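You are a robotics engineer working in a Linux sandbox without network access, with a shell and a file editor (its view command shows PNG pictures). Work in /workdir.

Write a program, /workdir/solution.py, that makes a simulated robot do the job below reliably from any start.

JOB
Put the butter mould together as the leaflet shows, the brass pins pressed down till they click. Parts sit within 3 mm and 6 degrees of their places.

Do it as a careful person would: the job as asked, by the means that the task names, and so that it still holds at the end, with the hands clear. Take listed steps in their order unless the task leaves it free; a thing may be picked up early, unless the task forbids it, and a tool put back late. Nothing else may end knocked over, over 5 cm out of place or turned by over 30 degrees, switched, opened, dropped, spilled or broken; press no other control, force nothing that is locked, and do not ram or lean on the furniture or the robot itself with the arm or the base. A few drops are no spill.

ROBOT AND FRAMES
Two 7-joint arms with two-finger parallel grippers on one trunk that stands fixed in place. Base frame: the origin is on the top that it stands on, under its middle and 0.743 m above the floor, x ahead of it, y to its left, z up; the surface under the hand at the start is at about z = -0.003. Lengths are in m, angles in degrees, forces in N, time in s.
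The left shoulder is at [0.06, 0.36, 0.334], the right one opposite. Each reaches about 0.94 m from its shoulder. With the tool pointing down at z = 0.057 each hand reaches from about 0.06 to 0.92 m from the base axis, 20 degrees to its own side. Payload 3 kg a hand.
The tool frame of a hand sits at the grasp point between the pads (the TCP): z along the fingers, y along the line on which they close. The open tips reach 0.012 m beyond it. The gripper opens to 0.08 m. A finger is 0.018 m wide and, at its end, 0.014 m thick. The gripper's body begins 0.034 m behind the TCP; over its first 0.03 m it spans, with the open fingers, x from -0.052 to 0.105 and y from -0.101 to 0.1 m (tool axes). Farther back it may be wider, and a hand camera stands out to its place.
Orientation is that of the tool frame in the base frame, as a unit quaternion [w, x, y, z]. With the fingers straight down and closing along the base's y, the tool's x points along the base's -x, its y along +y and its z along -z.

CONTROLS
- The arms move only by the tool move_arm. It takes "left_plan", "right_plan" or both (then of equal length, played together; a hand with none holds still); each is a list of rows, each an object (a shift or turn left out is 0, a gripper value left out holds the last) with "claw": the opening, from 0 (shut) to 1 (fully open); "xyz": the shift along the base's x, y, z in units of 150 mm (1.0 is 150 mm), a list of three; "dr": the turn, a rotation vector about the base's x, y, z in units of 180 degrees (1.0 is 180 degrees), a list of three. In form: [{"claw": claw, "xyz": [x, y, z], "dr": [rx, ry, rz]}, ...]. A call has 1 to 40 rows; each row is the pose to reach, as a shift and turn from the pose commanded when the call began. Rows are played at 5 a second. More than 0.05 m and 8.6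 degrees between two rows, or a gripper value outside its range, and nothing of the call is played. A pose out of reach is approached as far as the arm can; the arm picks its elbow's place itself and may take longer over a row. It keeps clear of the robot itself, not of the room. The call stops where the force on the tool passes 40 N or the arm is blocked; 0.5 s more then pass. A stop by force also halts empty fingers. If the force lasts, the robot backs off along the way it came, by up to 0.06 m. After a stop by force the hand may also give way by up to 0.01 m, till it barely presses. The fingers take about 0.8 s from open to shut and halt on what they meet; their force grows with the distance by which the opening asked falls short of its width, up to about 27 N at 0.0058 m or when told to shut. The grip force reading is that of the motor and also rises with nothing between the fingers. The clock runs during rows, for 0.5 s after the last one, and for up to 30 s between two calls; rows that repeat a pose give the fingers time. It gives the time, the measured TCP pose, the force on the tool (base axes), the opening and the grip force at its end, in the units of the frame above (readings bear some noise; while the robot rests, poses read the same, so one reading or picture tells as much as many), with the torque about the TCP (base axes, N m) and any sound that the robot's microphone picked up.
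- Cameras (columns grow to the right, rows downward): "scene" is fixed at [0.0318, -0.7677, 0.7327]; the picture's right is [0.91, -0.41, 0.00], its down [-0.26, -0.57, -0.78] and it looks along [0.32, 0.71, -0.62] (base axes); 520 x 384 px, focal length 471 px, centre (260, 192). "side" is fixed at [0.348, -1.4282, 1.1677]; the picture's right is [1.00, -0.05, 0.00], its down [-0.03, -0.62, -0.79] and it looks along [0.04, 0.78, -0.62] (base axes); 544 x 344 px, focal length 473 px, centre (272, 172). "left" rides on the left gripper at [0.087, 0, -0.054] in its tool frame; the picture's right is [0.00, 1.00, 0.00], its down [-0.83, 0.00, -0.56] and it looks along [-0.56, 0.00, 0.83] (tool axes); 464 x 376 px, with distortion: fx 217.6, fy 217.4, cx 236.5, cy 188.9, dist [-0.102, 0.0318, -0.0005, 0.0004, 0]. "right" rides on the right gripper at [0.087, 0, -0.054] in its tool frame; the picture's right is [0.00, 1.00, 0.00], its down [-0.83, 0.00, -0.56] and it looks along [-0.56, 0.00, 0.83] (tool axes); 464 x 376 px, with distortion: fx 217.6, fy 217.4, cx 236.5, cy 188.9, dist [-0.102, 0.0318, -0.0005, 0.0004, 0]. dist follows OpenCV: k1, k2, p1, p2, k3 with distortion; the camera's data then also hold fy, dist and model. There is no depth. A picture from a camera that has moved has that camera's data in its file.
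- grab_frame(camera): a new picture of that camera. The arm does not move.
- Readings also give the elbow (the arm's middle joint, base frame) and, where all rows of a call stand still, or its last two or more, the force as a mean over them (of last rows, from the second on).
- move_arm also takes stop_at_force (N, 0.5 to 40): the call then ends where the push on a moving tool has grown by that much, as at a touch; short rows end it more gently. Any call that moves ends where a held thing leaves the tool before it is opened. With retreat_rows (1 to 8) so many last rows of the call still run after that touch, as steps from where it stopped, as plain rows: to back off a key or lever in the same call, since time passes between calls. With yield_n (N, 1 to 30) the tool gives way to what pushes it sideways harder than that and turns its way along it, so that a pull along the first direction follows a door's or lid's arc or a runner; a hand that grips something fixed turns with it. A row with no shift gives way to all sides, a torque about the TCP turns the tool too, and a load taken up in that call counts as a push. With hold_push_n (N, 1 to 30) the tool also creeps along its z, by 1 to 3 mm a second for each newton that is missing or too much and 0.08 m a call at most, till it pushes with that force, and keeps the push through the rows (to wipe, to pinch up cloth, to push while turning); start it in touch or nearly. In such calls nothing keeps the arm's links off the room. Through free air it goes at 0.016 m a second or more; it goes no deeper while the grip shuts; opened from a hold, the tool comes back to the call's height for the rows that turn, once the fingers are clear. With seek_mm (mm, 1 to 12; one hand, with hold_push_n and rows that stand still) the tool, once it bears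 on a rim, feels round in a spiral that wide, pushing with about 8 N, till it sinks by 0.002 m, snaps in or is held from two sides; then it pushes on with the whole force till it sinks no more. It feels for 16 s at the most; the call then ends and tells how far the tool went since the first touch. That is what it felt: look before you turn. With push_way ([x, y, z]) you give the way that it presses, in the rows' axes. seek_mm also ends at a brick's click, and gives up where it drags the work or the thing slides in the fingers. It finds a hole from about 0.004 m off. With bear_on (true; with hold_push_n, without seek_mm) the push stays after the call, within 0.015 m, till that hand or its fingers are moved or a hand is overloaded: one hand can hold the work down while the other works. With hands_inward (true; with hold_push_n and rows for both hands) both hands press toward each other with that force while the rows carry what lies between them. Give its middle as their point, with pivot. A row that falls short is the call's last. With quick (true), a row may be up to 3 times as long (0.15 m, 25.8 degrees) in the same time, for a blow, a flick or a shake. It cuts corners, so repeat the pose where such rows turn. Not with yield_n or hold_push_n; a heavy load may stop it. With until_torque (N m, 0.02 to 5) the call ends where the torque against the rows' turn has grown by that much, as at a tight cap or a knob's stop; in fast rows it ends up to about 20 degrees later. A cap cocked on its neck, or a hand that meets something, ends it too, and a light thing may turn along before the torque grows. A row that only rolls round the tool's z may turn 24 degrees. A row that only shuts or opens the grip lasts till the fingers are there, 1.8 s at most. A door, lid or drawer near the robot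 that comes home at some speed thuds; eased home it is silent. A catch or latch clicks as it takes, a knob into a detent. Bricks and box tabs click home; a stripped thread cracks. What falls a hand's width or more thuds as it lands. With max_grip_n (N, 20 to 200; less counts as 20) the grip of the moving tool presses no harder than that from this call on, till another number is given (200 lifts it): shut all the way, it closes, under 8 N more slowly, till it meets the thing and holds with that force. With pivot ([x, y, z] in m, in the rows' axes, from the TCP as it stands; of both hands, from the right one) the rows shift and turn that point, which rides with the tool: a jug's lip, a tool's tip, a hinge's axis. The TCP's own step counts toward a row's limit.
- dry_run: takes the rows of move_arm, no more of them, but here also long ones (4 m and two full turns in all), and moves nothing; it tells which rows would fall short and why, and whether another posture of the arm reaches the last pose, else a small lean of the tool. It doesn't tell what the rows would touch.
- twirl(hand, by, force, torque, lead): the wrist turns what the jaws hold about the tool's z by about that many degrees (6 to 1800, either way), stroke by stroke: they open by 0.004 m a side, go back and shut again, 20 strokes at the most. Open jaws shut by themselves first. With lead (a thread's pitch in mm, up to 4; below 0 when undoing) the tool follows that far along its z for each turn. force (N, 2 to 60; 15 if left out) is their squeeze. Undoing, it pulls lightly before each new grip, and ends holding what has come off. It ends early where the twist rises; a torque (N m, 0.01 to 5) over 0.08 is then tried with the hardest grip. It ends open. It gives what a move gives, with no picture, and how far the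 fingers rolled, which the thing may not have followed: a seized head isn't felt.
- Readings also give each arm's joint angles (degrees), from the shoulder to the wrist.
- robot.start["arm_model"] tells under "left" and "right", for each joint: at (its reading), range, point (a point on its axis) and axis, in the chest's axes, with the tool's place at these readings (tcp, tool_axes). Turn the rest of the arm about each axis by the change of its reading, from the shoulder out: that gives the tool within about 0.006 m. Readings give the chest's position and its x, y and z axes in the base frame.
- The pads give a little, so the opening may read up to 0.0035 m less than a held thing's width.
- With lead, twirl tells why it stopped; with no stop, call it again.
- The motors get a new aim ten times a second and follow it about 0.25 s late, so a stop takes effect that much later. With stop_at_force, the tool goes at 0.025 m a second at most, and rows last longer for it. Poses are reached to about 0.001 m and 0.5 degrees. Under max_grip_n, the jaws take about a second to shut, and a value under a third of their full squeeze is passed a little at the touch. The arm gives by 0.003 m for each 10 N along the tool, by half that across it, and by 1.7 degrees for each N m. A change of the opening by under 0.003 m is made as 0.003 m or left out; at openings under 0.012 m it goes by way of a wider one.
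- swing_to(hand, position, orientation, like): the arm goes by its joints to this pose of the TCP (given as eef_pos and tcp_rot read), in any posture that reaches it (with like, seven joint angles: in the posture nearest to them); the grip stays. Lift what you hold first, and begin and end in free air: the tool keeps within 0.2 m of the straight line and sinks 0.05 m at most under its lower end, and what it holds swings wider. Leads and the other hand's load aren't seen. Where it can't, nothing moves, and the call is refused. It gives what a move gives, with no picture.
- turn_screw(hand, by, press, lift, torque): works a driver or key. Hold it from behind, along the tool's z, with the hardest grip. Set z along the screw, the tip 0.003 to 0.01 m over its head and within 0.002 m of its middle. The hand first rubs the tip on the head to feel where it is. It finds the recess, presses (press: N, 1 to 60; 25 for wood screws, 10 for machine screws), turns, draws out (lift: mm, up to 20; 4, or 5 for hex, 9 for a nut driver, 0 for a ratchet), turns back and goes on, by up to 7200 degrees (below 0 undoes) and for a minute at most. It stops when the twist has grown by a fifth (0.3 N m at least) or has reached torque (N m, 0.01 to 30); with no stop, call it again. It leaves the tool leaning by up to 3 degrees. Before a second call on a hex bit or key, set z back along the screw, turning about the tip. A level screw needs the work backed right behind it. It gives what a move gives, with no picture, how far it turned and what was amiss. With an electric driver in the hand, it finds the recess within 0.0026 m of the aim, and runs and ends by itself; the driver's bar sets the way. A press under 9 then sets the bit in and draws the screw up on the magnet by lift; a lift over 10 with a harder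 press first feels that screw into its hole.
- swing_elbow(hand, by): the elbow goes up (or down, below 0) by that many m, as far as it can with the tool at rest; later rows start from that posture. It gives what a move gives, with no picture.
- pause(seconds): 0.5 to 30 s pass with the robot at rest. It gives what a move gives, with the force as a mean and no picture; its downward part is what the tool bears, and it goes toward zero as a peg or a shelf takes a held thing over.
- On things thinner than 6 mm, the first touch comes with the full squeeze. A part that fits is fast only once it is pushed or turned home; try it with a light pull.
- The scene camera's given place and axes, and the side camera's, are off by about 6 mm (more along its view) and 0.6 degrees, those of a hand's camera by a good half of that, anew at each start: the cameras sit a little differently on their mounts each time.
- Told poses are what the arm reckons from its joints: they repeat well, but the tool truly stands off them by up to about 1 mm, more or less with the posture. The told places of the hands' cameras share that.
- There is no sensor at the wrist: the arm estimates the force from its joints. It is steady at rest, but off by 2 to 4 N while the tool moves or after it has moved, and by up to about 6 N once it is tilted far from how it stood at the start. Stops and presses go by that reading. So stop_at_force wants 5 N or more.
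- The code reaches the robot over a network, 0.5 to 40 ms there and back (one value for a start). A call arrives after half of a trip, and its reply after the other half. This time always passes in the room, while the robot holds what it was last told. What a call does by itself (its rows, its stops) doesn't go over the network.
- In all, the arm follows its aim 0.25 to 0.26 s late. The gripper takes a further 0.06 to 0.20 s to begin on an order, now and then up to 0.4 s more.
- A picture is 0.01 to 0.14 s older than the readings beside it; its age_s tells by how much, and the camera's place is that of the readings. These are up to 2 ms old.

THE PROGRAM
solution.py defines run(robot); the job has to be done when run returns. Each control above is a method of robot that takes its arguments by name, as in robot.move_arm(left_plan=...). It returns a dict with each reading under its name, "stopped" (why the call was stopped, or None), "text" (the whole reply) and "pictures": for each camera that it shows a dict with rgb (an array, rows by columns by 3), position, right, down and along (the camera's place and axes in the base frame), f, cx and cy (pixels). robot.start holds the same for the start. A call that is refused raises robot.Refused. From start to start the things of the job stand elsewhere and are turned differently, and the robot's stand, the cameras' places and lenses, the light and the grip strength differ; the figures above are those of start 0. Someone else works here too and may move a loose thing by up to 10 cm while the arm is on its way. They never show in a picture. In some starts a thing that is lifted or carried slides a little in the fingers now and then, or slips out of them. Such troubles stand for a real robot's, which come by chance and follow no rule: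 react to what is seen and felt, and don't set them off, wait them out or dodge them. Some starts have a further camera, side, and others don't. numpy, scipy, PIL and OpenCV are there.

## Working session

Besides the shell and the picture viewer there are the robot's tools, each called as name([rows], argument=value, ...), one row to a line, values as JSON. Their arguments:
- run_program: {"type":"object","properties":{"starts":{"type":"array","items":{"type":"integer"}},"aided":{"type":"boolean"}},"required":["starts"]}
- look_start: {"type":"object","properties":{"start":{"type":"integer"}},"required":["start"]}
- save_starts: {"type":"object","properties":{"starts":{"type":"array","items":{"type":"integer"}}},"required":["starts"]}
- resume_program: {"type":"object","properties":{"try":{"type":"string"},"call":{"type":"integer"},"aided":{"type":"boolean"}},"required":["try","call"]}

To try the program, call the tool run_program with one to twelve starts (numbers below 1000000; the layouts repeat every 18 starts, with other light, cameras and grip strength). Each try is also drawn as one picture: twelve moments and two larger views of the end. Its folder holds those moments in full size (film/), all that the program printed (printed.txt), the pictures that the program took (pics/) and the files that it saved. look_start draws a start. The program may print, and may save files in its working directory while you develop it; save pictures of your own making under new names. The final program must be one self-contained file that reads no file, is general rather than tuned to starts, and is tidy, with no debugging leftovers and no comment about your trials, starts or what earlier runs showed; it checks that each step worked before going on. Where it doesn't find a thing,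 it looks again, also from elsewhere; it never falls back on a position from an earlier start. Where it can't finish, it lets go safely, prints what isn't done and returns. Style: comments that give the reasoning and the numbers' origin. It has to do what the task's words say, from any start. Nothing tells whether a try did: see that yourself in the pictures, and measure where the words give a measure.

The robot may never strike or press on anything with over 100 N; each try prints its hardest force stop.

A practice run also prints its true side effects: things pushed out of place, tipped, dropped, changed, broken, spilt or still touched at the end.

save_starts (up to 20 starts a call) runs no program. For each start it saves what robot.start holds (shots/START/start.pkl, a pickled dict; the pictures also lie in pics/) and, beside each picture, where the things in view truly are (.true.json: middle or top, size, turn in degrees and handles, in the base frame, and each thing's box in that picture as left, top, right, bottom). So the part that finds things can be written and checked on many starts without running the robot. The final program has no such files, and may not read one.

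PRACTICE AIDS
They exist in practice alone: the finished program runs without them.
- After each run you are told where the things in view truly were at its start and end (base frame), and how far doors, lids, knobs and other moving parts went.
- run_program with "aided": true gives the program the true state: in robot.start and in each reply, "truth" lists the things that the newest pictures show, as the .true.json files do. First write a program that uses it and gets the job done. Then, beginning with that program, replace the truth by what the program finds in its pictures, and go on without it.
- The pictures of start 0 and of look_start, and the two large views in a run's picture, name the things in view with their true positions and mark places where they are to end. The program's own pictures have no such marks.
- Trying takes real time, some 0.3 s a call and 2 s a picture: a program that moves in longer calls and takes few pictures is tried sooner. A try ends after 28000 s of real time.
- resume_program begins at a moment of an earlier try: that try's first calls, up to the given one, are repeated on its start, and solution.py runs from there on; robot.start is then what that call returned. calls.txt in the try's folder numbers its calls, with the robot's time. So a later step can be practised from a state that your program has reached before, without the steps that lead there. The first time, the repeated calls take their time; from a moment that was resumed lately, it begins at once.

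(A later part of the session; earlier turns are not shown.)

```bash
cd /workdir; ls; ls runs | tail -15; wc -l src/*; cat runs/023_start39/notes.txt | head -40; cat n.sh k.sh; cat dev/lib.py
```

```text
__pycache__
build.sh
dev
k.sh
n.sh
pics
runs
shots
solution.py
src
src_v1
src_v2
src_v3
src_v4
src_v5
start0
021_start12
021_start16
021_start17
022_start37
022_start42
022_start43
022_start50
022_start52
022_start53
023_start39
023_start41
023_start44
023_start46
023_start47
023_start48
   148 src/a_geom.py
   174 src/b_shapes.py
   573 src/c_vision.py
   333 src/d_arm.py
   774 src/e_job.py
    41 src/x_collect.py
    35 src/x_drops.py
    19 src/x_guard.py
    12 src/x_resume.py
    21 src/x_slips.py
    19 src/x_wig.py
    50 src/z_rec.py
  2199 total
  #1 move l 1.40 [313.1 431.8 420] [6 -58 -15 151 -12 87 -1] [1 -0.6 -0.6] 80.00   
  #2 move r 3.10 [592.7 58.1 420.2] [34 23 5 75 -2 83 39] [1.4 0.2 -0.8] 80.00   
  #7 swin r 8.00 [343.5 -137.9 449.7] [31 -32 8 132 -3 87 -52] [1.5 1.4 1] 80.00   
  #10 swin r 11.10 [343.5 -137.9 449.8] [39 -29 -1 129 0 91 3] [0.5 -0.3 1.8] 80.00   
  #13 swin r 14.40 [343.4 -137.8 450.3] [44 -34 -8 133 5 84 67] [0.8 0.2 0.5] 80.00   
15> table 0.49 [0.399 0.205 0 0 0 -0.201]
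  #16 swin l 18.40 [356 713 450.3] [-49 -18 -1 121 0 78 0] [-0.3 -1 -0.4] 80.00   
  #17 swin r 20.70 [346.8 -218 327.1] [26 -17 -0 136 -0 95 0] [0.8 -0.4 2.6] 80.00   
  #20 swin r 24.60 [402.2 141.3 326.3] [54 37 3 63 -1 114 1] [0.7 -2.1 1.9] 80.00   
  #23 swin r 29.00 [520.6 -359.1 549.8] [0 -16 -0 104 0 92 -0] [0.9 0.4 -0.5] 80.00   
  #24 swin l 30.70 [516 616.2 326.1] [-31 18 1 93 -0 103 0] [-0.6 1.1 -0.2] 80.00   
  #27 swin l 33.70 [459.9 296.1 326.5] [5 -2 4 120 0 96 -0] [0.2 -0.7 -0.4] 80.00   
29> discover <leaflet off[-21.1 42.2 -3.4 0.1 -0.1 -16.2] err[-24.5 1.1 6.3 0.3 0]> 0.38 [0.38 0.08 0.06 0.38 0.05 0.03 0.02 0.03]
29> table [0.399 0.205 0 0 0 -0.201]
29> discover <base off[2.3 6.1 -15.5 0 -0 2.8] err[4.7 3.6 -6.5 0.3 0]> 0.72 [0.72 0.37 0.31 0.15 0.11 0.13 0.14 0.12]
  #30 move l 37.10 [460.1 295.9 420.1] [4 -5 4 109 0 110 -0] [-0.7 -1.7 -1.6] 80.00   
  #31 move r 38.50 [519.8 -359.7 549.8] [0 -16 -0 104 0 92 -0] [0.7 0.9 -0.3] 80.00   
  #36 swin r 43.70 [420 -359.9 449.9] [-8 -38 10 137 -4 79 -99] [1.6 0.1 1.4] 80.00   
  #39 swin r 46.80 [420.5 -359.7 449.8] [-6 -32 8 131 -3 88 -45] [0.4 -1.2 1.5] 80.00   
  #42 swin r 50.10 [419.9 -360.3 450.1] [2 -30 -3 129 2 90 19] [0.7 -0.6 0.9] 80.00   
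44> table 0.44 [0.407 0.193 0 0 0 -0.201]
  #45 swin l 54.70 [355.8 711.7 449.9] [-49 -18 -1 121 -0 78 0] [0.6 -1 -0.1] 80.00   
  #46 swin r 57.50 [291.1 -215.2 326.5] [47 -50 6 164 -29 75 -68] [0.7 -0.3 0.5] 80.00   
  #49 swin r 61.00 [345.3 99.1 326.5] [-2 -12 65 130 -30 46 -90] [0.5 -0.7 0.4] 80.00   
  #52 swin r 65.20 [519.9 -360.1 449.6] [-0 -18 0 121 0 78 -0] [1 0.8 0.1] 80.00   
  #53 swin l 68.80 [451 607.2 327.1] [-8 -21 -32 144 29 46 90] [0.3 0.2 -0.5] 80.00   
  #56 swin l 71.20 [412.2 330 326.3] [8 -41 -16 161 28 53 88] [0.8 1 0.2] 80.00   
58> discover <leaflet off[22.8 -8.5 1.6 0 -0 16.3] err[-15.2 1.1 11.4 0.3 0]> 0.96 [0.21 0.04 0.2 0.18 0.02 0.96 0.11 0.15]
58> table [0.405 0.196 0 0 0 -0.192]
58> discover <base off[-5.1 -0.4 -12.5 0 0 2.4] err[-3 2.3 -3.5 0.4 0]> 0.71 [0.71 0.34 0.32 0.1 0.44 0.17 0.16 0.14]
  #59 move l 74.60 [412.3 330.6 420.1] [6 -45 -14 150 25 66 96] [-0.9 0.5 -1.2] 80.00   
  #60 move r 75.30 [519.9 -360.1 449.7] [-0 -18 0 121 0 78 -0] [1 0.3 0] 80.00   
  #65 swin r 80.70 [420.2 -360.4 450.2] [-7 -39 9 138 -4 77 -109] [0.7 0 1.3] 80.00   
  #68 swin r 83.80 [420.5 -360 449.9] [-7 -32 9 132 -4 86 -54] [0.3 -0.3 1] 80.00   
  #71 swin r 87.00 [420.4 -360.4 449.7] [1 -30 -2 129 1 90 10] [-0.2 -0.6 1] 80.00   
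73> table 0.41 [0.392 0.192 0 0 0 -0.183]
  #74 swin l 91.50 [355.7 712.9 449.7] [-49 -18 -1 121 -0 78 0] [-0.9 -1.6 0.4] 80.00   
  #75 swin r 93.50 [326.5 -288.8 326.3] [16 -45 -19 159 19 77 63] [0.6 -1.1 1.5] 80.00   
  #78 swin r 97.80 [391.4 56.1 326.5] [100 -11 -55 132 32 47 89] [0.2 -2.2 0.3] 80.00   
  #81 swin r 102.70 [520.5 -360.1 450.1] [0 -18 -0 121 0 78 -0] [-0.5 1.4 -0.1] 80.00   
#!/bin/bash
# n.sh run from to : notes between two calls
awk -v a=$2 -v b=$3 '{n=$1; gsub(/[#>]/,"",n); if(n+0>=a && n+0<=b) print}' /workdir/runs/$1/notes.txt | sed -E 's/stopped in row ([0-9]+) \([a-z]+ hand\): the force on the tool changed.*/TOUCH/' | cut -c1-${4:-200}
#!/bin/bash
# k.sh run from to : key notes
./n.sh $1 ${2:-0} ${3:-99999} 400 | grep -E "plan|SETB|locate|stays|knock|DROP|across|slid|> short |> press $4" | sed -E 's/ off\[[^]]*\]//; s/\[0 0 1\]$//' | cut -c1-150
import pickle,time,sys,functools,os
exec(''.join(open('/workdir/src/'+f).read() for f in('a_geom.py','b_shapes.py','c_vision.py','d_arm.py','e_job.py') if os.path.exists('/workdir/src/'+f)))
np.set_printoptions(suppress=True,linewidth=220)
NAMES={'butter mould base':BASE,'carved print block':BLOCK,'grooved side':SIDE,'end piece':END,'wooden yoke':YOKE,'brass pin':PIN,'butter presser':PRESSER,'long drainer':LONG_DRAINER,'short drainer':SHORT_DRAINER,'leaflet':LEAFLET}
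TR=pickle.load(open('/workdir/dev/truth18.pkl','rb'))
U=np.array([1e3]*3+[57.3]*3)
if 'STAND' not in globals():STAND = joined([boxes_around([cuboid(110,110,(0,60)),cuboid((-110,70),56,(60,115))],.005),capsule(np.array([0,0,.11]),(-.12,0,.9),.03)])
def tposes(th): return [(NAMES[t['name']],pose([*t['centre'][:2],t['foot_top_z'][0]])@turn('z',t['yaw']+90*(t['name']=='leaflet'))) for t in th]
def terr(th,tp):
    e=[to_vector(inv(T@E)@th.T)*U for k,T in tp if k is th.shape for E in ([pose(),turn('z',180)] if k is SIDE else equal_turns(k))]
    return min(e,key=lambda v:norm(v)).round(1) if e else None
def load(run):
    L=pickle.load(open(f'/workdir/runs/{run}/log.pkl','rb'));rd=dict(L[0][2]);arms={h:Arm(None,h,rd) for h in('left','right')};V={}
    for i,(n,k,o) in enumerate(L):
        if n=='grab_frame':
            V[i]=View(o['pictures'][k['camera']],arms[k['camera']].mount,joined([STAND]+[a.boxes for a in arms.values()]));V[i].tool=arms[k['camera']].T
        else: rd.update(o)
    return L,arms,V
def overlay(v,sc,k=2,things=None):
    im=cv2.resize(v.image[:,:,::-1].clip(0,255).astype(np.uint8),None,fx=k,fy=k,interpolation=cv2.INTER_CUBIC)
    for t in things or sc.things:
        e=v.edges(t,sc.things,3)
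        for u,r,w in zip(v.project(e.points)[0],e.misses,e.weights):
            cv2.circle(im,tuple(np.round(((u+.5)*k-.5)*16).astype(int)),12,(0,255,0) if abs(r)<1 and w>.2 else(0,0,255),-1,cv2.LINE_AA,4)
    return im
def sheet(ims,c,name='a'):
    ims=list(ims)+[ims[0]*0]*(-len(ims)%c)
    cv2.imwrite(f'/workdir/dev/{name}.png',np.vstack([np.hstack(ims[i:i+c]) for i in range(0,len(ims),c)]))
note=lambda *a:None
BYNAME={s.name:s for s in NAMES.values()}
class Fake:
    def __init__(s,st):s.start=st;s.Refused=KeyError
@functools.cache
def logs(run): return pickle.load(open(f'/workdir/runs/{run}/log.pkl','rb')),pickle.load(open(f'/workdir/runs/{run}/state.pkl','rb'))
def mkview(run,j,i):
    L,S=logs(run);rd=dict(L[0][2])
    for n,k,o in L[:i]:rd.update(o)
    h=L[i][1]['camera']
    return View(L[i][2]['pictures'][h],getattr(j,h).mount,joined([STAND]+[Arm(None,a,rd).boxes for a in('left','right')]))
def restore(run,i):
    """job as it stood after working on picture i; that view; its arm"""
    L,S=logs(run);rd=dict(L[0][2])
    for n,k,o in L[:i]:rd.update(o)
    j=Job(Fake(rd));st=S[i];sc=j.scene;sc.table.rest,sc.table.offset=st['table'];j.room=ROOM
    for a in j.arms:a.mount.offset=st['mounts'][a.hand]
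    sc.things=[Thing(BYNAME[t[0]],None,t[2],t[4]) for t in st['things']]
    for th,t in zip(sc.things,st['things']):
        th.parent=sc.table if t[1]=='table' else getattr(j,t[1]) if isinstance(t[1],str) else sc.things[t[1]];th.offset=t[3]
        if t[5]:j.seated.append(th)
        if th.shape is BASE:j.base=th
    return j,mkview(run,j,i),getattr(j,L[i][1]['camera'])
def err(x,run,i):
    L,S=logs(run);tr=L[i][2].get('truth',[])
    c=apply(x.T,(x.shape.corners.min(0)+x.shape.corners.max(0))/2);yaw=np.degrees(np.arctan2(x.T[1,0],x.T[0,0]));per=360/len(equal_turns(x.shape))
    e=[np.r_[(c-t['centre'])*1e3,(yaw-t['yaw']-90*(x.shape is LEAFLET)+per/2)%per-per/2,np.degrees(np.arccos(min(1,x.T[2,2])))-t['tilt']] for t in tr if NAMES.get(t['name']) is x.shape]
    return min(e,key=lambda v:norm(v[:3])).round(1) if e else np.full(5,np.nan)
def truths(run,calls,names=('side','end','yoke','pin','block','presser')):
    """true poses of the parts on the base, in its frame"""
    L,S=logs(run)
    for i in calls:
        tr=L[i][2].get('truth',[]);b=[t for t in tr if 'base' in t['name']]
        if not b:continue
        B=inv(pose([*b[0]['centre'][:2],b[0]['foot_top_z'][0]])@turn('z',b[0]['yaw']));out=[]
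        for t in tr:
            p=apply(B,t['centre'])*1e3
            if any(n in t['name'] for n in names) and abs(p[0])<110 and abs(p[1])<60:out.append('%s(%.0f %.0f %.0f y%.0f t%.0f)'%(t['name'].split()[-1][:3],*p,(t['yaw']-b[0]['yaw']+90)%180-90,t['tilt']))
        print(i,*out)
def pics(run,a=0,b=9999): return [i for i,l in enumerate(logs(run)[0]) if l[0]=='grab_frame' and a<=i<=b]
def crop(v,th,k=3,size=300,sc=None):
    u=v.project(apply(th.T,th.shape.corners))[0];c=(u.min(0)+u.max(0))/2;h=min(max(np.ptp(u,axis=0).max()/2+8,40),230);k=size/2/h
    im=cv2.warpAffine(v.image[:,:,::-1].clip(0,255).astype(np.uint8),np.array([[k,0,size/2-k*c[0]],[0,k,size/2-k*c[1]]]),(size,size),flags=cv2.INTER_CUBIC)
    if sc:
        e=v.edges(th,sc.things,2)
        for p,r,w in zip(v.project(e.points)[0],e.misses,e.weights*e.colours):cv2.circle(im,tuple(np.round(((p-c)*k+size/2)*16).astype(int)),14,(0,255,0) if abs(r)<1 and w>.15 else(0,0,255),-1,cv2.LINE_AA,4)
    return im
def label(im,s): cv2.putText(im,str(s),(3,16),0,.5,(0,255,255),1);return im
```

```bash
cd /workdir; cat src/c_vision.py
```

```text
# ---------------------------------------------------------------------------
# Seeing
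# ---------------------------------------------------------------------------

def play(shift_mm, turn_degrees):
    """How far a pose may be off (one sigma) along and about the x, y and z of what carries it."""
    return np.r_[np.broadcast_to(shift_mm, 3) * MM, np.radians(np.broadcast_to(turn_degrees, 3))]


LYING = play((30, 30, 0.5), (0.15, 0.15, 20))  # free on the table; the rest is the arm's own error
SLOTTED = play((1, 1, 0.1), (0.15, 0.15, 1.5))  # it stands on its slot's floor
# A held part, in level axes with y across the pads. These centre it, but it may sink or pivot between them.
HELD = play((0.3, 0.3, 8), 0.3)
PIVOTED = play((0.6, 0.3, 8), (0.5, 5, 0.5))
SLID = play((8, 0.3, 8), (0.5, 10, 0.5))
ASTRAY = play(10, 10)
CHANCE, SEEN, GOOD, SURE = 0.2, 0.45, 0.55, 0.75  # values of Scene.match: a right pose gives 0.55 to 0.95


class Frame:
    """A pose that pictures can correct: its `rest` pose on the parent, and an offset from that.

    The offset goes along and about the axes of a hinge; by default the parent's, at the rest position.
    """

    def __init__(self, parent, rest, freedom):
        self.put(parent, rest, freedom)

    def put(self, parent, rest, freedom, hinge=None):
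        self.parent, self.rest, self.freedom, self.own_hinge, self.offset = parent, rest, freedom, hinge, np.zeros(6)

    def hand_to(self, parent, freedom):
        self.put(parent, inv(parent.T) @ self.T, freedom)

    @property
    def carrier(self):
        return self.parent.T if self.parent else pose()

    @property
    def hinge(self):
        return pose(self.rest[:3, 3]) if self.own_hinge is None else self.own_hinge

    @property
    def local(self):
        return self.hinge @ from_vector(self.offset) @ inv(self.hinge) @ self.rest

    @property
    def T(self):
        return self.carrier @ self.local

    def rides_on(self, other):
        return self is other or (isinstance(self.parent, Frame) and self.parent.rides_on(other))


class Thing(Frame):
    def __init__(self, shape, parent, rest, freedom):
        super().__init__(parent, rest, freedom)
        self.shape = shape
        self.drags = [pose()]  # where each of the robot's own drags has left it, from where it would be without them

    @property
    def boxes(self):
        return moved(self.T, self.shape.boxes)

    @property
    def middle(self):
        return apply(self.T, self.shape.middle)


def gap_to(things, points):
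    """How far each point lies outside all the things."""
    return np.min([thing.shape.outside(apply(inv(thing.T), points)) for thing in things] + [np.ones(len(points))], 0)


def sample(image, pixels, how=cv2.INTER_LINEAR):
    return cv2.remap(image, pixels.astype(np.float32), None, how)


Edges = namedtuple("Edges", "points slopes misses weights colours")


class View(Frame):
    """A hand camera's picture. Its own offset is the error of the arm's told pose."""

    def __init__(self, picture, mount, robot_boxes):
        axes = Rotation.from_matrix(np.c_[picture["right"], picture["down"], picture["along"]]).as_matrix()
        super().__init__(None, pose(picture["position"], axes), play(0.4, 0.09))
        self.mount, self.lens = mount, np.array(picture["dist"], float)
        self.focal, self.centre = np.array([picture["f"], picture["fy"]]), np.array([picture["cx"], picture["cy"]])
        self.image = cv2.GaussianBlur(picture["rgb"].astype(np.float32), (0, 0), 0.6)
        height, width = self.image.shape[:2]
        coarse = np.dstack(np.meshgrid(np.arange(0.5, width, 2), np.arange(0.5, height, 2)))
        self.rays = self.rays_of(coarse).T.astype(np.float32)
        self.free_depth = np.pad(self.depth_of(robot_boxes)[4:-4, 4:-4], 4)

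        # Colours are taken relative to the table's grey: the darker of the nearly neutral pixels.
        logs = np.log(cv2.GaussianBlur(self.image, (0, 0), 0.8) + 10)
        neutral = logs[self.free_depth > 8]
        warmth = neutral[:, 0] - neutral[:, 2]
        neutral = neutral[warmth < np.percentile(warmth, 5) + 0.2]
        grey = np.median(neutral[neutral[:, 1] <= np.percentile(neutral[:, 1], 60)], 0)
        red, green, blue = cv2.split(logs - grey)
        warmth = red - blue  # table within 0.08, walls and leaflet 0.1, drainers 0.25, wood and brass more
        wood = np.clip((warmth - 0.11) / 0.1, 0, 1)
        reddish = np.clip(((red - green) / np.maximum(warmth, 0.01) - 0.33) / 0.08, 0, 1)  # pale 0.32, red 0.42
        # For each colour, from 1 where a pixel has it to 0 where it shows the table.
        self.evidence = {"yellow": wood * (1 - 0.25 * reddish), "red": wood * (0.6 + 0.4 * reddish),
                         "brass": np.clip((green - blue - 0.3) / 0.2, 0, 1),  # wood 0.2 to 0.5, brass 0.45 to 1
                         "light": np.clip((warmth + 0.12 * green - 0.08) / 0.06, 0, 1)}
        self.gold = np.clip(150 * (green - blue), 0, 255)  # brass mirrors light and dark, but keeps this hue

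    @property
    def T(self):
        return self.rest @ from_vector(self.mount.offset + self.offset)

    def project(self, points):
        """Pixel indices and depths. The told centre counts from a pixel's corner, hence the half."""
        x, y, depth = np.moveaxis(apply(inv(self.T), points), -1, 0)
        x, y = (np.where(depth > 0.01, np.clip(c / np.maximum(depth, 0.01), -3, 3), 3) for c in (x, y))
        k1, k2, p1, p2, k3 = self.lens
        r = x * x + y * y
        gain = 1 + r * (k1 + r * (k2 + r * k3)) + 2 * (p1 * y + p2 * x)
        return np.stack([x * gain + p2 * r, y * gain + p1 * r], -1) * self.focal + self.centre - 0.5, depth

    def rays_of(self, pixels):
        """The points at unit depth that these pixels show, in the camera's axes."""
        bent = ((pixels + 0.5 - self.centre) / self.focal).reshape(-1, 1, 2)
        return np.c_[cv2.undistortPoints(bent, np.eye(3), self.lens)[:, 0], np.ones(len(bent))]

    def depth_of(self, boxes):
        """The depth at which each pixel's ray meets one of the boxes; 9 m where it meets none."""
        depth = np.full(self.rays.shape[1], 9, np.float32)
        for T, size in zip((inv(boxes.T) @ self.T).astype(np.float32), boxes.size.astype(np.float32)):
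            slowness = 1 / (T[:3, :3] @ self.rays + 1e-12)
            middle, half = -T[:3, 3:] * slowness, (size[:3, None] + size[3]) * abs(slowness)
            enters, leaves = (middle - half).max(0), (middle + half).min(0)
            depth = np.where((0 < enters) & (enters < leaves), np.minimum(depth, enters), depth)
        return depth.reshape(len(self.image) // 2, -1).repeat(2, 0).repeat(2, 1)

    def behind(self, points, things):
        """Which points the things hide."""
        hidden, eye = np.zeros(len(points), bool), self.T[:3, 3]
        for thing in things:
            back = inv(thing.T)
            hidden |= thing.shape.hides(apply(back, eye), apply(back, points))
        return hidden

    def edges(self, thing, things, reach):
        """Look for the thing's edges within `reach` pixels of where its model puts them.

        For each model point: how many pixels outward the edge lies (miss), how clear it is
        (weight), by how many pixels a shift of the point would move it (slope), and whether
        the colours on its two sides are the expected ones.
        """
        T, eye = thing.T, self.T[:3, 3]
        points, along, outward = thing.shape.outline(apply(inv(T), eye), 3 / self.focal[0])
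        points = apply(T, points)
        pixels, depth = self.project(points)
        column, row = np.clip(pixels + 0.5, 0, np.array(self.free_depth.shape[::-1]) - 1).astype(int).T
        seen = depth.clip(MM) < self.free_depth[row, column]
        if seen.any():
            nearer = points + (eye - points) * 2 * MM / depth[:, None]  # an edge that rests on something shows
            seen &= ~self.behind(nearer, [other for other in things if other is not thing])
        if not seen.any():
            return Edges(points[seen], points[seen], *np.zeros((3, 0)))
        points, pixels = points[seen], pixels[seen]
        motion = (self.project(points[:, None] + 1e-5 * np.eye(3))[0] - pixels[:, None]) / 1e-5
        tangent = np.einsum("nij,ni->nj", motion, along[seen] @ T[:3, :3].T)
        tangent /= norm(tangent, axis=1, keepdims=True)
        normal = tangent[:, ::-1] * (1, -1)
        normal *= np.where(np.einsum("nij,ni,nj->n", motion, outward[seen] @ T[:3, :3].T, normal) < 0, -1, 1)[:, None]
        slopes = np.einsum("nij,nj->ni", motion, normal)

        def across(steps, aside=0):
            return (pixels + aside * tangent)[:, None] + steps[:, None] * normal[:, None]

        steps = np.arange(-reach - 1, reach + 1.1, 0.5)
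        image = np.dstack([self.gold, self.image[..., 2]]) if thing.shape is PIN else self.image
        profile = sum(sample(image, across(steps, k), cv2.INTER_CUBIC) for k in (-1, 0, 1)) / 3
        change, steps = norm(profile[:, 2:] - profile[:, :-2], axis=2), steps[2:-2]
        peaks = (change[:, 1:-1] >= change[:, :-2]) & (change[:, 1:-1] > change[:, 2:])
        # Colour bleeds by about 2 pixels, so the outside is judged at 3.5.
        evidence = self.evidence[thing.shape.colour]
        if thing.shape is PIN:  # brass is yellower than whatever lies behind it
            inside, outside = (sample(self.gold, across(steps + k)) for k in (-2.5, 3.5))
            colours = sample(evidence, across(steps - 2.5)) * np.clip((inside - outside) / 20, 0, 1)
        else:  # wood has the table behind it, or the wood of a known thing; the leaflet has any colour
            beside = eye + 9 * (points + 3.5 * slopes / (slopes ** 2).sum(1, keepdims=True) - eye)
            backed, printed = (self.behind(beside, [other for other in things if (other.shape is LEAFLET) == k])[:, None]
                               for k in (False, True))
            inside, outside = (sample(evidence, across(steps + k)) for k in (-1, 3.5))
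            colours = inside * (1 - abs(np.minimum(2 * outside, 1) - backed) * (1 - 0.7 * printed))
        best = (peaks * change[:, 1:-1] * (0.1 + colours) * np.exp(-(steps / reach) ** 2)).argmax(1)
        rows = np.arange(len(points))
        before, peak, after = (change[rows, best + k] for k in range(3))
        misses = steps[best] + np.clip((before - after) / np.minimum(before - 2 * peak + after, -1e-6), -1, 1) / 4
        weights = np.clip((peak - 4) / 15, 0, 1) * peaks[rows, best]  # grain alone makes about 4 levels a pixel
        return Edges(points, slopes, misses, weights, colours[rows, best])

    def layer(self, image, points):
        return sample(image, self.project(points)[0])

    def lines(self):
        """The straight edges of wood that are over 12 pixels long, as the rays to their ends."""
        detector = cv2.createLineSegmentDetector(scale=1, quant=1)
        red = np.sqrt(self.image[..., 0] * 255)  # the root lightens the shadows
        found = [detector.detect(image.astype(np.uint8))[0] for image in (red, self.gold)] + [np.zeros(4)]
        ends = np.concatenate([each.reshape(-1, 2, 2) for each in found if each is not None])
        wood = cv2.dilate(self.evidence["yellow"] * (self.free_depth > 8), np.ones((5, 5)))
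        wanted = (norm(BOTH @ ends, axis=1) > 12) & (sample(wood, ends.mean(1)[None])[0] > 0.7)
        return unit(self.rays_of(ends) @ self.T[:3, :3].T).reshape(-1, 2, 3)[wanted]


def wires(views, centre, radius):
    """The straight edges in space, as pairs of ends, that at least three of the pictures agree on."""
    lines = [view.lines() for view in views]
    in_view = np.repeat(np.eye(len(views)), list(map(len, lines)), 0)
    rays, eyes = np.concatenate(lines), in_view @ [view.T[:3, 3] for view in views]
    normals = unit(np.cross(rays[:, 0], rays[:, 1]))  # each line spans a plane with its camera

    def support(ends, k):
        """The share of an edge's length that line k covers, fading out at 2 pixels (0.009 rad) beside it."""
        a, b = np.moveaxis(unit(ends - eyes[k, None]), 1, 0)
        off = abs(rays[k] @ unit(np.cross(a, b))[..., None]).max((1, 2), initial=0)
        at = ((rays[k] - a[:, None]) @ (b - a)[..., None])[..., 0] / (((b - a) ** 2).sum(1, keepdims=True) + 1e-12)
        return abs(at.clip(0, 1) @ BOTH) * np.clip(1.5 - off / 0.006, 0, 1)

    def votes(shares):
        return np.minimum(shares @ in_view, 1).sum(-1)

    guesses, offsets = [], (eyes * normals).sum(1)
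    for line, (eye, pair) in enumerate(zip(eyes, rays)):  # cut it with the planes of all other lines
        ends = eye + pair * ((offsets - normals @ eye)[:, None] / (normals @ pair.T + 1e-12))[..., None]
        k = np.flatnonzero((abs(normals @ normals[line]) < 0.97) & (norm(ends - centre, axis=2).max(1) < radius))
        ends = ends[k[support(ends[k], k) > 0.4]]
        if len(ends):
            shares = np.zeros((len(ends), len(rays)))
            guess, k = np.nonzero(abs(ends.mean(1) @ normals.T - offsets) < 4 * MM)
            shares[guess, k] = support(ends[guess], k)
            best = votes(shares).argmax()
            guesses.append(((votes(shares[best]) - 2) * norm(BOTH @ ends[best]) ** 0.5, line, shares[best], ends[best]))
    unused, found = np.ones(len(rays), bool), []
    for _, line, shares, ends in sorted(guesses, reverse=True):
        if unused[line] and votes(shares * unused) > 2.2:  # a line shows one edge only, which rules out most ghosts
            found.append(ends)
            unused &= shares == 0
    return found


def poses_on(shape, edges, count):
    """Distinct poses at which a shape has an edge on one of these edges, and lies best on the others."""
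    def dotted(lines, step):
        return np.vstack([np.linspace(a, b, 2 + int(norm(b - a) / step)) for a, b in lines])

    spins = np.array([turn("z", a) for a in range(0, 360, 8)])
    own = [(norm(b - a), inv(pointing(a, b))) for pair in shape.ends for a, b in (pair, pair[::-1])]
    poses = [pointing(a, b) @ spins @ back for pair in edges for a, b in (pair, pair[::-1])
             for length, back in own if length > 0.3 * shape.radius and -0.6 * length < norm(b - a) - length < 0.02]
    if not poses:
        return
    poses, tree, points = np.concatenate(poses), KDTree(dotted(shape.ends, MM)), dotted(edges, 0.015)
    gaps = tree.query((points - poses[:, None, :3, 3]) @ poses[:, :3, :3], distance_upper_bound=5 * MM)[0]
    scores = np.maximum(5 * MM - gaps, 0).sum(1)
    probes = np.c_[shape.grips[0], np.ones(8)].T
    places = poses @ probes
    for _ in range(count):
        best = poses[scores.argmax()]
        yield best
        for E in equal_turns(shape):
            scores[abs(places - best @ E @ probes).max((1, 2)) < 8 * MM] = -1


def pin_poses(views, centre, radius, count, known):
    """Likely poses of pins: a head is a spot, and its shaft a line from there, that is yellower than all round it."""
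    depths = [np.minimum(view.free_depth, view.depth_of(known)) for view in views]
    golds = [np.maximum(view.gold, 60) for view in views]  # pale wood has that much, so it equals the table
< truncated lines 277-331 >
...atenate(column) for column in zip(*rows))
            offsets, step = np.concatenate([frame.offset for frame in free]), np.zeros(len(stiffness))
            for tolerance in reach / np.array([1, 2, 4, 5]):  # what stays far off is some other edge
                weighted = effect.T * weights / (1 + ((misses - effect @ step) / tolerance) ** 2)
                step = np.linalg.solve(weighted @ effect + np.diag(stiffness), weighted @ misses - anchor * offsets)
            for frame, offset in zip(free, (offsets + step).reshape(-1, 6)):
                frame.offset = offset

    def match(self, things, views, apart=()):
        """How well the pictures bear the models out (0 to 1), and on how many edge points.

        It is the share of points that have an edge within a pixel, between the right
        colours. Points on the things in `apart` are left out: such edges may be theirs.
        """
        good = []
        for view, thing in itertools.product(views, things):
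            edges = view.edges(thing, self.things, 2)
            near = abs(edges.misses) < (1.5 if thing.shape is PIN else 1)  # hue is more blurred
            good.extend((near * np.minimum(3 * edges.weights, 1) * edges.colours)[gap_to(apart, edges.points) > 2 * MM])
        return sum(good) / (len(good) + 5 * len(views)), len(good)

    def floor(self, centre, cells, cell):
        """A square grid on the table's plane, along its edges."""
        line = np.arange(-cells, cells + 1) * cell
        x, y, _ = apply(inv(self.table.T), centre)
        return apply(self.table.T, np.dstack(np.meshgrid(line + x, line + y, 0, indexing="ij")))

    def find_table(self, views):
        """Lay the table's rectangle over its colour, in a map of 1 cm cells round the robot."""
        floor = apply(pose((0, 0, self.table.T[2, 3])), np.dstack(np.mgrid[-150:151, -150:151, :1]) * 0.01)
        dark = np.zeros(floor.shape[:2], np.float32)
        for view in views:  # things can hide the table but not feign it, so seeing it counts double
            dark += view.layer((2 - 3 * view.evidence["light"]) * (view.free_depth > 8), floor)
        dark, best = dark.clip(-1, 1), []
        for yaw in np.arange(-90, 90, 0.5):
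            turned_map = cv2.warpAffine(dark, cv2.getRotationMatrix2D((150, 150), -yaw, 1), dark.shape)
            fill = cv2.blur(turned_map, np.round(TABLE[::-1] / 0.01).astype(int))[150:]  # the robot is on its near half
            i, j = np.unravel_index(fill.argmax(), fill.shape)
            best.append((fill.max(), turn("z", yaw) @ pose((i * 0.01, j * 0.01 - 1.5, 0))))
        fill, self.table.rest = max(best, key=lambda entry: entry[0])
        self.dark = dark  #DEV
        return fill

    def template(self, thing, cell):
        """Points on top of the group (weights adding up to 1) and in a ring round it (to -1).

        Rows are x, y from the thing, height over the table, weight.
        """
        origin = self.table.T @ pose((*thing.rest[:2, 3], 0))
        group = [(member.shape, inv(origin) @ member.T) for member in self.group(thing)]
        corners, rim = np.vstack([apply(T, shape.corners) for shape, T in group]), np.array([4.5, 4.5, 0]) * cell
        grid = np.stack(np.meshgrid(*map(np.arange, corners.min(0) - rim, corners.max(0) + rim, [cell] * 3)), -1)
        gaps = [shape.outside(apply(inv(T), grid.reshape(-1, 3))) for shape, T in group]
        solid = np.min(gaps, 0).reshape(grid.shape[:3]) < cell / 4
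        top, covered = (solid * grid[..., 2]).max(2), solid.any(2).astype(np.uint8)
        ring = cv2.dilate(covered, np.ones((7, 7))) > cv2.dilate(covered, np.ones((3, 3)))
        rows = []
        for where, height, weight, count in ((covered > 0, top, 1, 120), (ring, 0 * top, -0.5, 70),
                                             (ring, cv2.dilate(top, np.ones((7, 7))), -0.5, 70)):
            points = np.c_[grid[where][:, 0, :2], height[where]]
            points = points[np.random.default_rng(len(rows)).permutation(len(points))[:count]]
            rows.append(np.c_[points, np.full(len(points), weight / len(points))])
        return np.vstack(rows)

    def unexplained(self, view, known):
        """Mask of the pixels that look onto the table and show neither the robot nor a known thing."""
        top = Boxes(self.table.T[None], np.array([[*(TABLE / 2 - 0.02), MM, 0]]))
        mask = (view.free_depth > 8) & (view.depth_of(top) < 8)
        for thing in known:
            mask &= view.depth_of(grown(thing.boxes, 3 * MM)) > 8
        return mask.astype(np.float32)

    def candidates(self, thing, views, centre, radius, count):
        """Rest poses, level shifts and turns of its own, at which its colour fills its template best."""
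        cell = 0.015 if thing.shape is LEAFLET else 0.005
        template = self.template(thing, cell)
        pad, half = int(norm(template[:, :2], axis=1).max() / cell) + 2, int(radius / cell)
        floor = self.floor(centre, half + pad, cell)
        masks = [self.unexplained(view, [t for t in self.things if not t.rides_on(thing)]) for view in views]
        images = [np.dstack([(2 * view.evidence[thing.shape.colour] - 1) * mask, mask])
                  for view, mask in zip(views, masks)]
        levels, layers = np.round(template[:, 2] / (2 * cell)), {}
        for level in set(levels):
            total = sum(view.layer(image, floor + (0, 0, 2 * cell * level)) for view, image in zip(views, images))
            layers[level] = total[..., 0] / (total[..., 1] + 0.3)
        # Of turns that look the same, the smallest is taken. The leaflet faces the table's front.
        twofold = thing.T[2, 2] > 0.9 and len(equal_turns(thing.shape)) > 1
        widest = 30 if thing.shape is LEAFLET else 90 if twofold else 180
        yaws = np.arange(-widest, widest, min(widest / 10, 6))
        scores = np.zeros((len(yaws), 2 * half + 1, 2 * half + 1), np.float32)
        for score, yaw in zip(scores, yaws):
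            cells = np.round(apply(turn("z", yaw), template[:, :3])[:, :2] / cell).astype(int) + pad
            for (i, j), level, weight in zip(cells, levels, template[:, 3].tolist()):
                score += weight * layers[level][i:i + len(score), j:j + len(score)]
        found = []
        for _ in range(count):
            k, i, j = np.unravel_index(scores.argmax(), scores.shape)
            x, y, _ = apply(inv(self.table.T), floor[i + pad, j + pad])
            found.append(pose((x, y, thing.rest[2, 3]), (turn("z", yaws[k]) @ thing.rest)[:3, :3]))
            scores[np.arange(k - 4, k + 5) % len(yaws), max(i - 6, 0):i + 7, max(j - 6, 0):j + 7] = -9
        return found

    def overlaps(self, thing):
        others = [other.boxes for other in self.things if not other.rides_on(thing)]
        return bool(others) and clearance(moved(thing.T[None], thing.shape.boxes), joined(others))[0] < -8 * MM

    def best_of(self, thing, starts, views, reaches, count=1):
        """Fit from each (rest, offset) in the pictures that show most of it, and keep the best match."""
        results = []
        for thing.rest, thing.offset in starts:
            best = sorted(views, key=lambda view: -self.match([thing], [view])[1])[:count]
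            self.adjust(best, [thing], reaches)
            possible = thing.parent is not self.table or not self.overlaps(thing)
            results.append((possible * self.match(self.group(thing), best)[0], thing.rest, thing.offset))
        match, thing.rest, thing.offset = max(results, key=lambda result: result[0])
        self.results = results  #DEV
        return match

    def find(self, thing, views, centre, radius):
        """Put a thing that lies on the table where it matches best within the radius; returns that match."""
        thing.offset = np.zeros(6)
        starts = [(rest, thing.offset) for rest in self.candidates(thing, views, centre, radius, 8)]
        return self.best_of(thing, starts, views, (10, 7, 5, 3, 2))

    def guesses(self, thing, others, views, centre, radius):
        """Poses at which a thing may lie, each with its freedom: flat on the table or, for a part, any way at all."""
        def free(points):
            return np.minimum(gap_to(others, points), points[:, 2] - self.table.T[2, 3])

        shape = thing.shape
        yield thing.T, LYING  # it may only have been shoved
        for rest in resting_poses(shape) if shape.grips else [pose()]:
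            thing.put(self.table, rest, LYING)
            self.find(thing, views, centre, radius)
            yield thing.T, LYING
        if shape is PIN:
            yield from ((T, ASTRAY) for T in pin_poses(views, centre, radius, 8, joined([t.boxes for t in others])))
        elif shape.grips:
            strays = [ends for ends in wires(views, centre, radius) if free(np.linspace(*ends, 5)).clip(0).mean() > 2.5 * MM]
            yield from ((T, ASTRAY) for T in poses_on(shape, strays[:16], 40))

    def locate(self, thing, views, centre, radius):
        """Put a thing where it matches best within the radius, however it lies there; returns that match."""
        others, results = [other for other in self.things if not other.rides_on(thing)], []
        for T, freedom in self.guesses(thing, others, views, centre, radius):
            rest = inv(self.table.T) @ T
            thing.put(self.table, rest, freedom, pose(apply(rest, thing.shape.middle)))
            self.adjust(views, [thing], (6, 4, 3, 2))
            possible = (apply(thing.local, thing.shape.corners)[:, 2].min() > -5 * MM
                        and gap_to(others, thing.middle[None])[0] > 0)
            # A freer fit gains a little by chance.
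            results.append((possible * self.match([thing], views, others)[0] - 0.04 * (freedom is ASTRAY), thing.T))
        match, T = max(results, key=lambda result: result[0])
        thing.put(self.table, inv(self.table.T) @ tidied(thing.shape, T), LYING)
        self.check_grooves(thing, views)
        for other in others:  # what is stuck in a slot, or lies wholly on a drainer or the mould, goes with that
            gap = clearance(moved(T[None], thing.shape.boxes), joined([member.boxes for member in self.group(other)]))[0]
            if (other.shape is BASE or other.shape in RACKS) and gap < 3 * MM < apply(thing.local, thing.shape.corners)[:, 2].min():
                thing.hand_to(other, SLOTTED)
                break
        self.results = results  #DEV
        note('locate', thing, match, np.round(sorted(r[0] for r in results)[-4:], 2))  #DEV
        return match

    def check_grooves(self, side, views):
        """Turn a side's model round if the grooves show on its other face; its outline hardly tells.

        A groove is 30 % or more darker than the wood next to it, while the grain varies by 5 %.
        """
        if side.shape is not SIDE:
            return
        others, votes = [other for other in self.things if other is not side], 0
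        for view, face, end in itertools.product(views, BOTH, BOTH):
            places = [(7, z, (0, face, 0)) for z in (12, 32, 52)] + [(4.5, 32 + 32 * up, (0, 0, up)) for up in BOTH]
            for y, z, normal in places:
                line = apply(side.T, np.array([(end * x, face * y, z) for x in range(47, 75)]) * MM)
                pixels, depth = view.project(line)
                if (unit(view.T[:3, 3] - line[0]) @ side.T[:3, :3] @ normal > 0.3
                        and (sample(view.free_depth, pixels[None]) > depth).all()
                        and not view.behind(line, others).any()):
                    light = np.log(sample(view.image[..., 0], pixels[None])[0] + 10)
                    dip = min(light[:4].mean(), light[-4:].mean()) - light[7:-7].min()
                    votes += face * (np.clip(dip, 0, 0.3) - 0.15)
        note('grooves', votes)  #DEV
        if votes < -0.2:
            side.put(side.parent, side.local @ turn("z", 180), side.freedom)

    def track(self, thing, view):
        """Measure a thing on the table anew, searching the 10 cm it may have been moved. False if it is gone."""
        before, centre = (thing.rest, thing.offset), thing.middle
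        count = self.match(self.group(thing), [view])[1]
        if count < 30:
            note('unseen', thing)  #DEV
            return True  # its place does not show
        match = self.best_of(thing, [before], [view], (4, 3, 2, 2))
        for search in (lambda: self.best_of(thing, [before], [view], (10, 7, 5, 3, 2)),
                       lambda: self.find(thing, [view], centre, 0.14)):
            if match < SURE or norm(thing.middle - centre) > 4 * MM:
                fitted, other = (thing.rest, thing.offset), search()
                if other > match + 1 / np.sqrt(count):  # more than chance gains, on that many points
                    match = other
                else:
                    thing.rest, thing.offset = fitted
        match, count = self.match(self.group(thing), [view])
        note('track', thing, match, count)  #DEV
        if match < SEEN or count < 20:
            thing.rest, thing.offset = before
            return False
        return True

    def follow(self, part, views):
        """Measure a held part; returns the match.

        A single picture hardly shows depth, so there a freer fit counts only if it is clearly better.
        """
        level = Rotation.align_vectors([(0, 1, 0), part.parent.T[2, :3]], np.eye(3)[1:], [np.inf, 1])[0].as_matrix()
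        part.put(part.parent, part.local, HELD, pose(axes=level))

        usual = self.match([part], views)[1] + 1

        def fit(freedom, *starts):
            part.freedom, results = freedom, []
            for x, z, pitch in itertools.product(*starts):
                part.offset = play((x, 0, z), (0, pitch, 0))
                self.adjust(views, [part], (4, 3, 2) if freedom is HELD else (6, 4, 3, 2))
                match, count = self.match([part], views)
                # Each point counts by what it has over chance, so a pose gains nothing by hiding edges.
                results.append((CHANCE + (match - CHANCE) * count / usual, part.offset))
            return max(results, key=lambda result: result[0])

        match, offset = fit(HELD, [0], (0, -4, -8, -13, 4), [0])
        if part.shape is not PIN or len(views) > 1:  # the holding hand sees little of a pin but its head
            pivoted = fit(PIVOTED, [0], (0, offset[2] / MM), (0, -3, 3, -9, 9))
            if pivoted[0] > match + 0.1 * (part.shape is END and len(views) == 1):  # an end piece it sees edge-on
                match, offset = pivoted
            if match < GOOD:
                slid = fit(SLID, (0, -8, 8), (0, -10, -20), (0, -15, 15, -30, 30))
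                note('slid', part, slid[0])  #DEV
                if slid[0] > match + 0.2 / len(views):
                    match, offset = slid
        part.offset = offset
        note('held', len(views), part, match)  #DEV
        return match
```

```bash
cd /workdir; sed -n 272,335p src/c_vision.py
```

```text
def pin_poses(views, centre, radius, count, known):
    """Likely poses of pins: a head is a spot, and its shaft a line from there, that is yellower than all round it."""
    depths = [np.minimum(view.free_depth, view.depth_of(known)) for view in views]
    golds = [np.maximum(view.gold, 60) for view in views]  # pale wood has that much, so it equals the table
    images = [cv2.GaussianBlur(cv2.morphologyEx(gold, cv2.MORPH_TOPHAT, np.ones((21, 21))), (0, 0), 2) for gold in golds]

    def yellowness(points):
        total, number = 0, 1
        for view, image, limit in zip(views, images, depths):
            pixels, depth = view.project(points)
            seen = depth < sample(limit, pixels, cv2.INTER_NEAREST)
            total, number = total + seen * np.sqrt(sample(image, pixels)), number + seen
        return total / number

    grid = np.mgrid[-radius:radius:0.005, -radius:radius:0.005, -0.01:0.13:0.005].T + centre * (1, 1, 0)
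    grid, chance = np.concatenate(grid), np.random.default_rng(0)
    scores = yellowness(grid)
    for _ in range(count):
        head, way = grid.reshape(-1, 3)[scores.argmax()], np.zeros(3)
        scores[norm(grid - head, axis=2) < 0.02] = 0
        for spread in (1, 1, 1, 0.3):  # random lines, ever closer round the best so far
            ways = unit(way + 0.1 * spread * chance.normal(size=(4000, 1, 3)))
            heads = head + spread * chance.normal(0, 3 * MM, ways.shape) + way * chance.normal(0, 0.02, (4000, 1, 1))
            lines = heads + ways * np.linspace(0, 0.096, 16)[:, None]
            head, *_, tip = lines[yellowness(np.hstack([lines, heads + cuboid(9, 9, 9)])).sum(1).argmax()]
            way = unit(tip - head)
        yield pointing(tip, head)


class Scene:
    """The table, the things found on it so far, and the ways to measure them."""

    def __init__(self):
        self.table = Frame(None, pose(), play((0.001, 0.001, 10), (0.02, 0.02, 0.001)))
        self.things = []

    def group(self, thing):
        """The thing with all that sits on it."""
        return [other for other in self.things if other.rides_on(thing)]

    def adjust(self, views, free, reaches=(8, 5, 3, 2, 2)):
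        """Move the free frames till the models' edges lie on the pictures' (robust least squares)."""
        moving = [thing for thing in self.things if any(thing.rides_on(frame) for frame in free)]
        stiffness = np.concatenate([frame.freedom for frame in free]) ** -2
        # What lies loose has no place to be drawn back to; there the stiffness only damps the steps.
        anchor = stiffness * np.concatenate([frame.freedom < play(20, 15) for frame in free])
        for reach in reaches:
            rows = []
            for view, thing in itertools.product(views, moving):
                edges = view.edges(thing, self.things, reach)
                effect = np.zeros((len(edges.points), len(stiffness)))
                for k, frame in enumerate(free):
                    sign = thing.rides_on(frame) - (frame in (view, view.mount))
                    if sign:
                        T = frame.carrier @ frame.hinge @ pose(frame.offset[:3]) if sign > 0 else view.T
                        moments = np.cross(edges.points - T[:3, 3], edges.slopes)
                        effect[:, 6 * k:6 * k + 6] = sign * np.c_[edges.slopes @ T[:3, :3], moments @ T[:3, :3]]
                rows.append((effect, edges.misses, edges.weights * (0.2 + 0.8 * edges.colours)))
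            effect, misses, weights = (np.concatenate(column) for column in zip(*rows))
            offsets, step = np.concatenate([frame.offset for frame in free]), np.zeros(len(stiffness))
            for tolerance in reach / np.array([1, 2, 4, 5]):  # what stays far off is some other edge
                weighted = effect.T * weights / (1 + ((misses - effect @ step) / tolerance) ** 2)
                step = np.linalg.solve(weighted @ effect + np.diag(stiffness), weighted @ misses - anchor * offsets)
```

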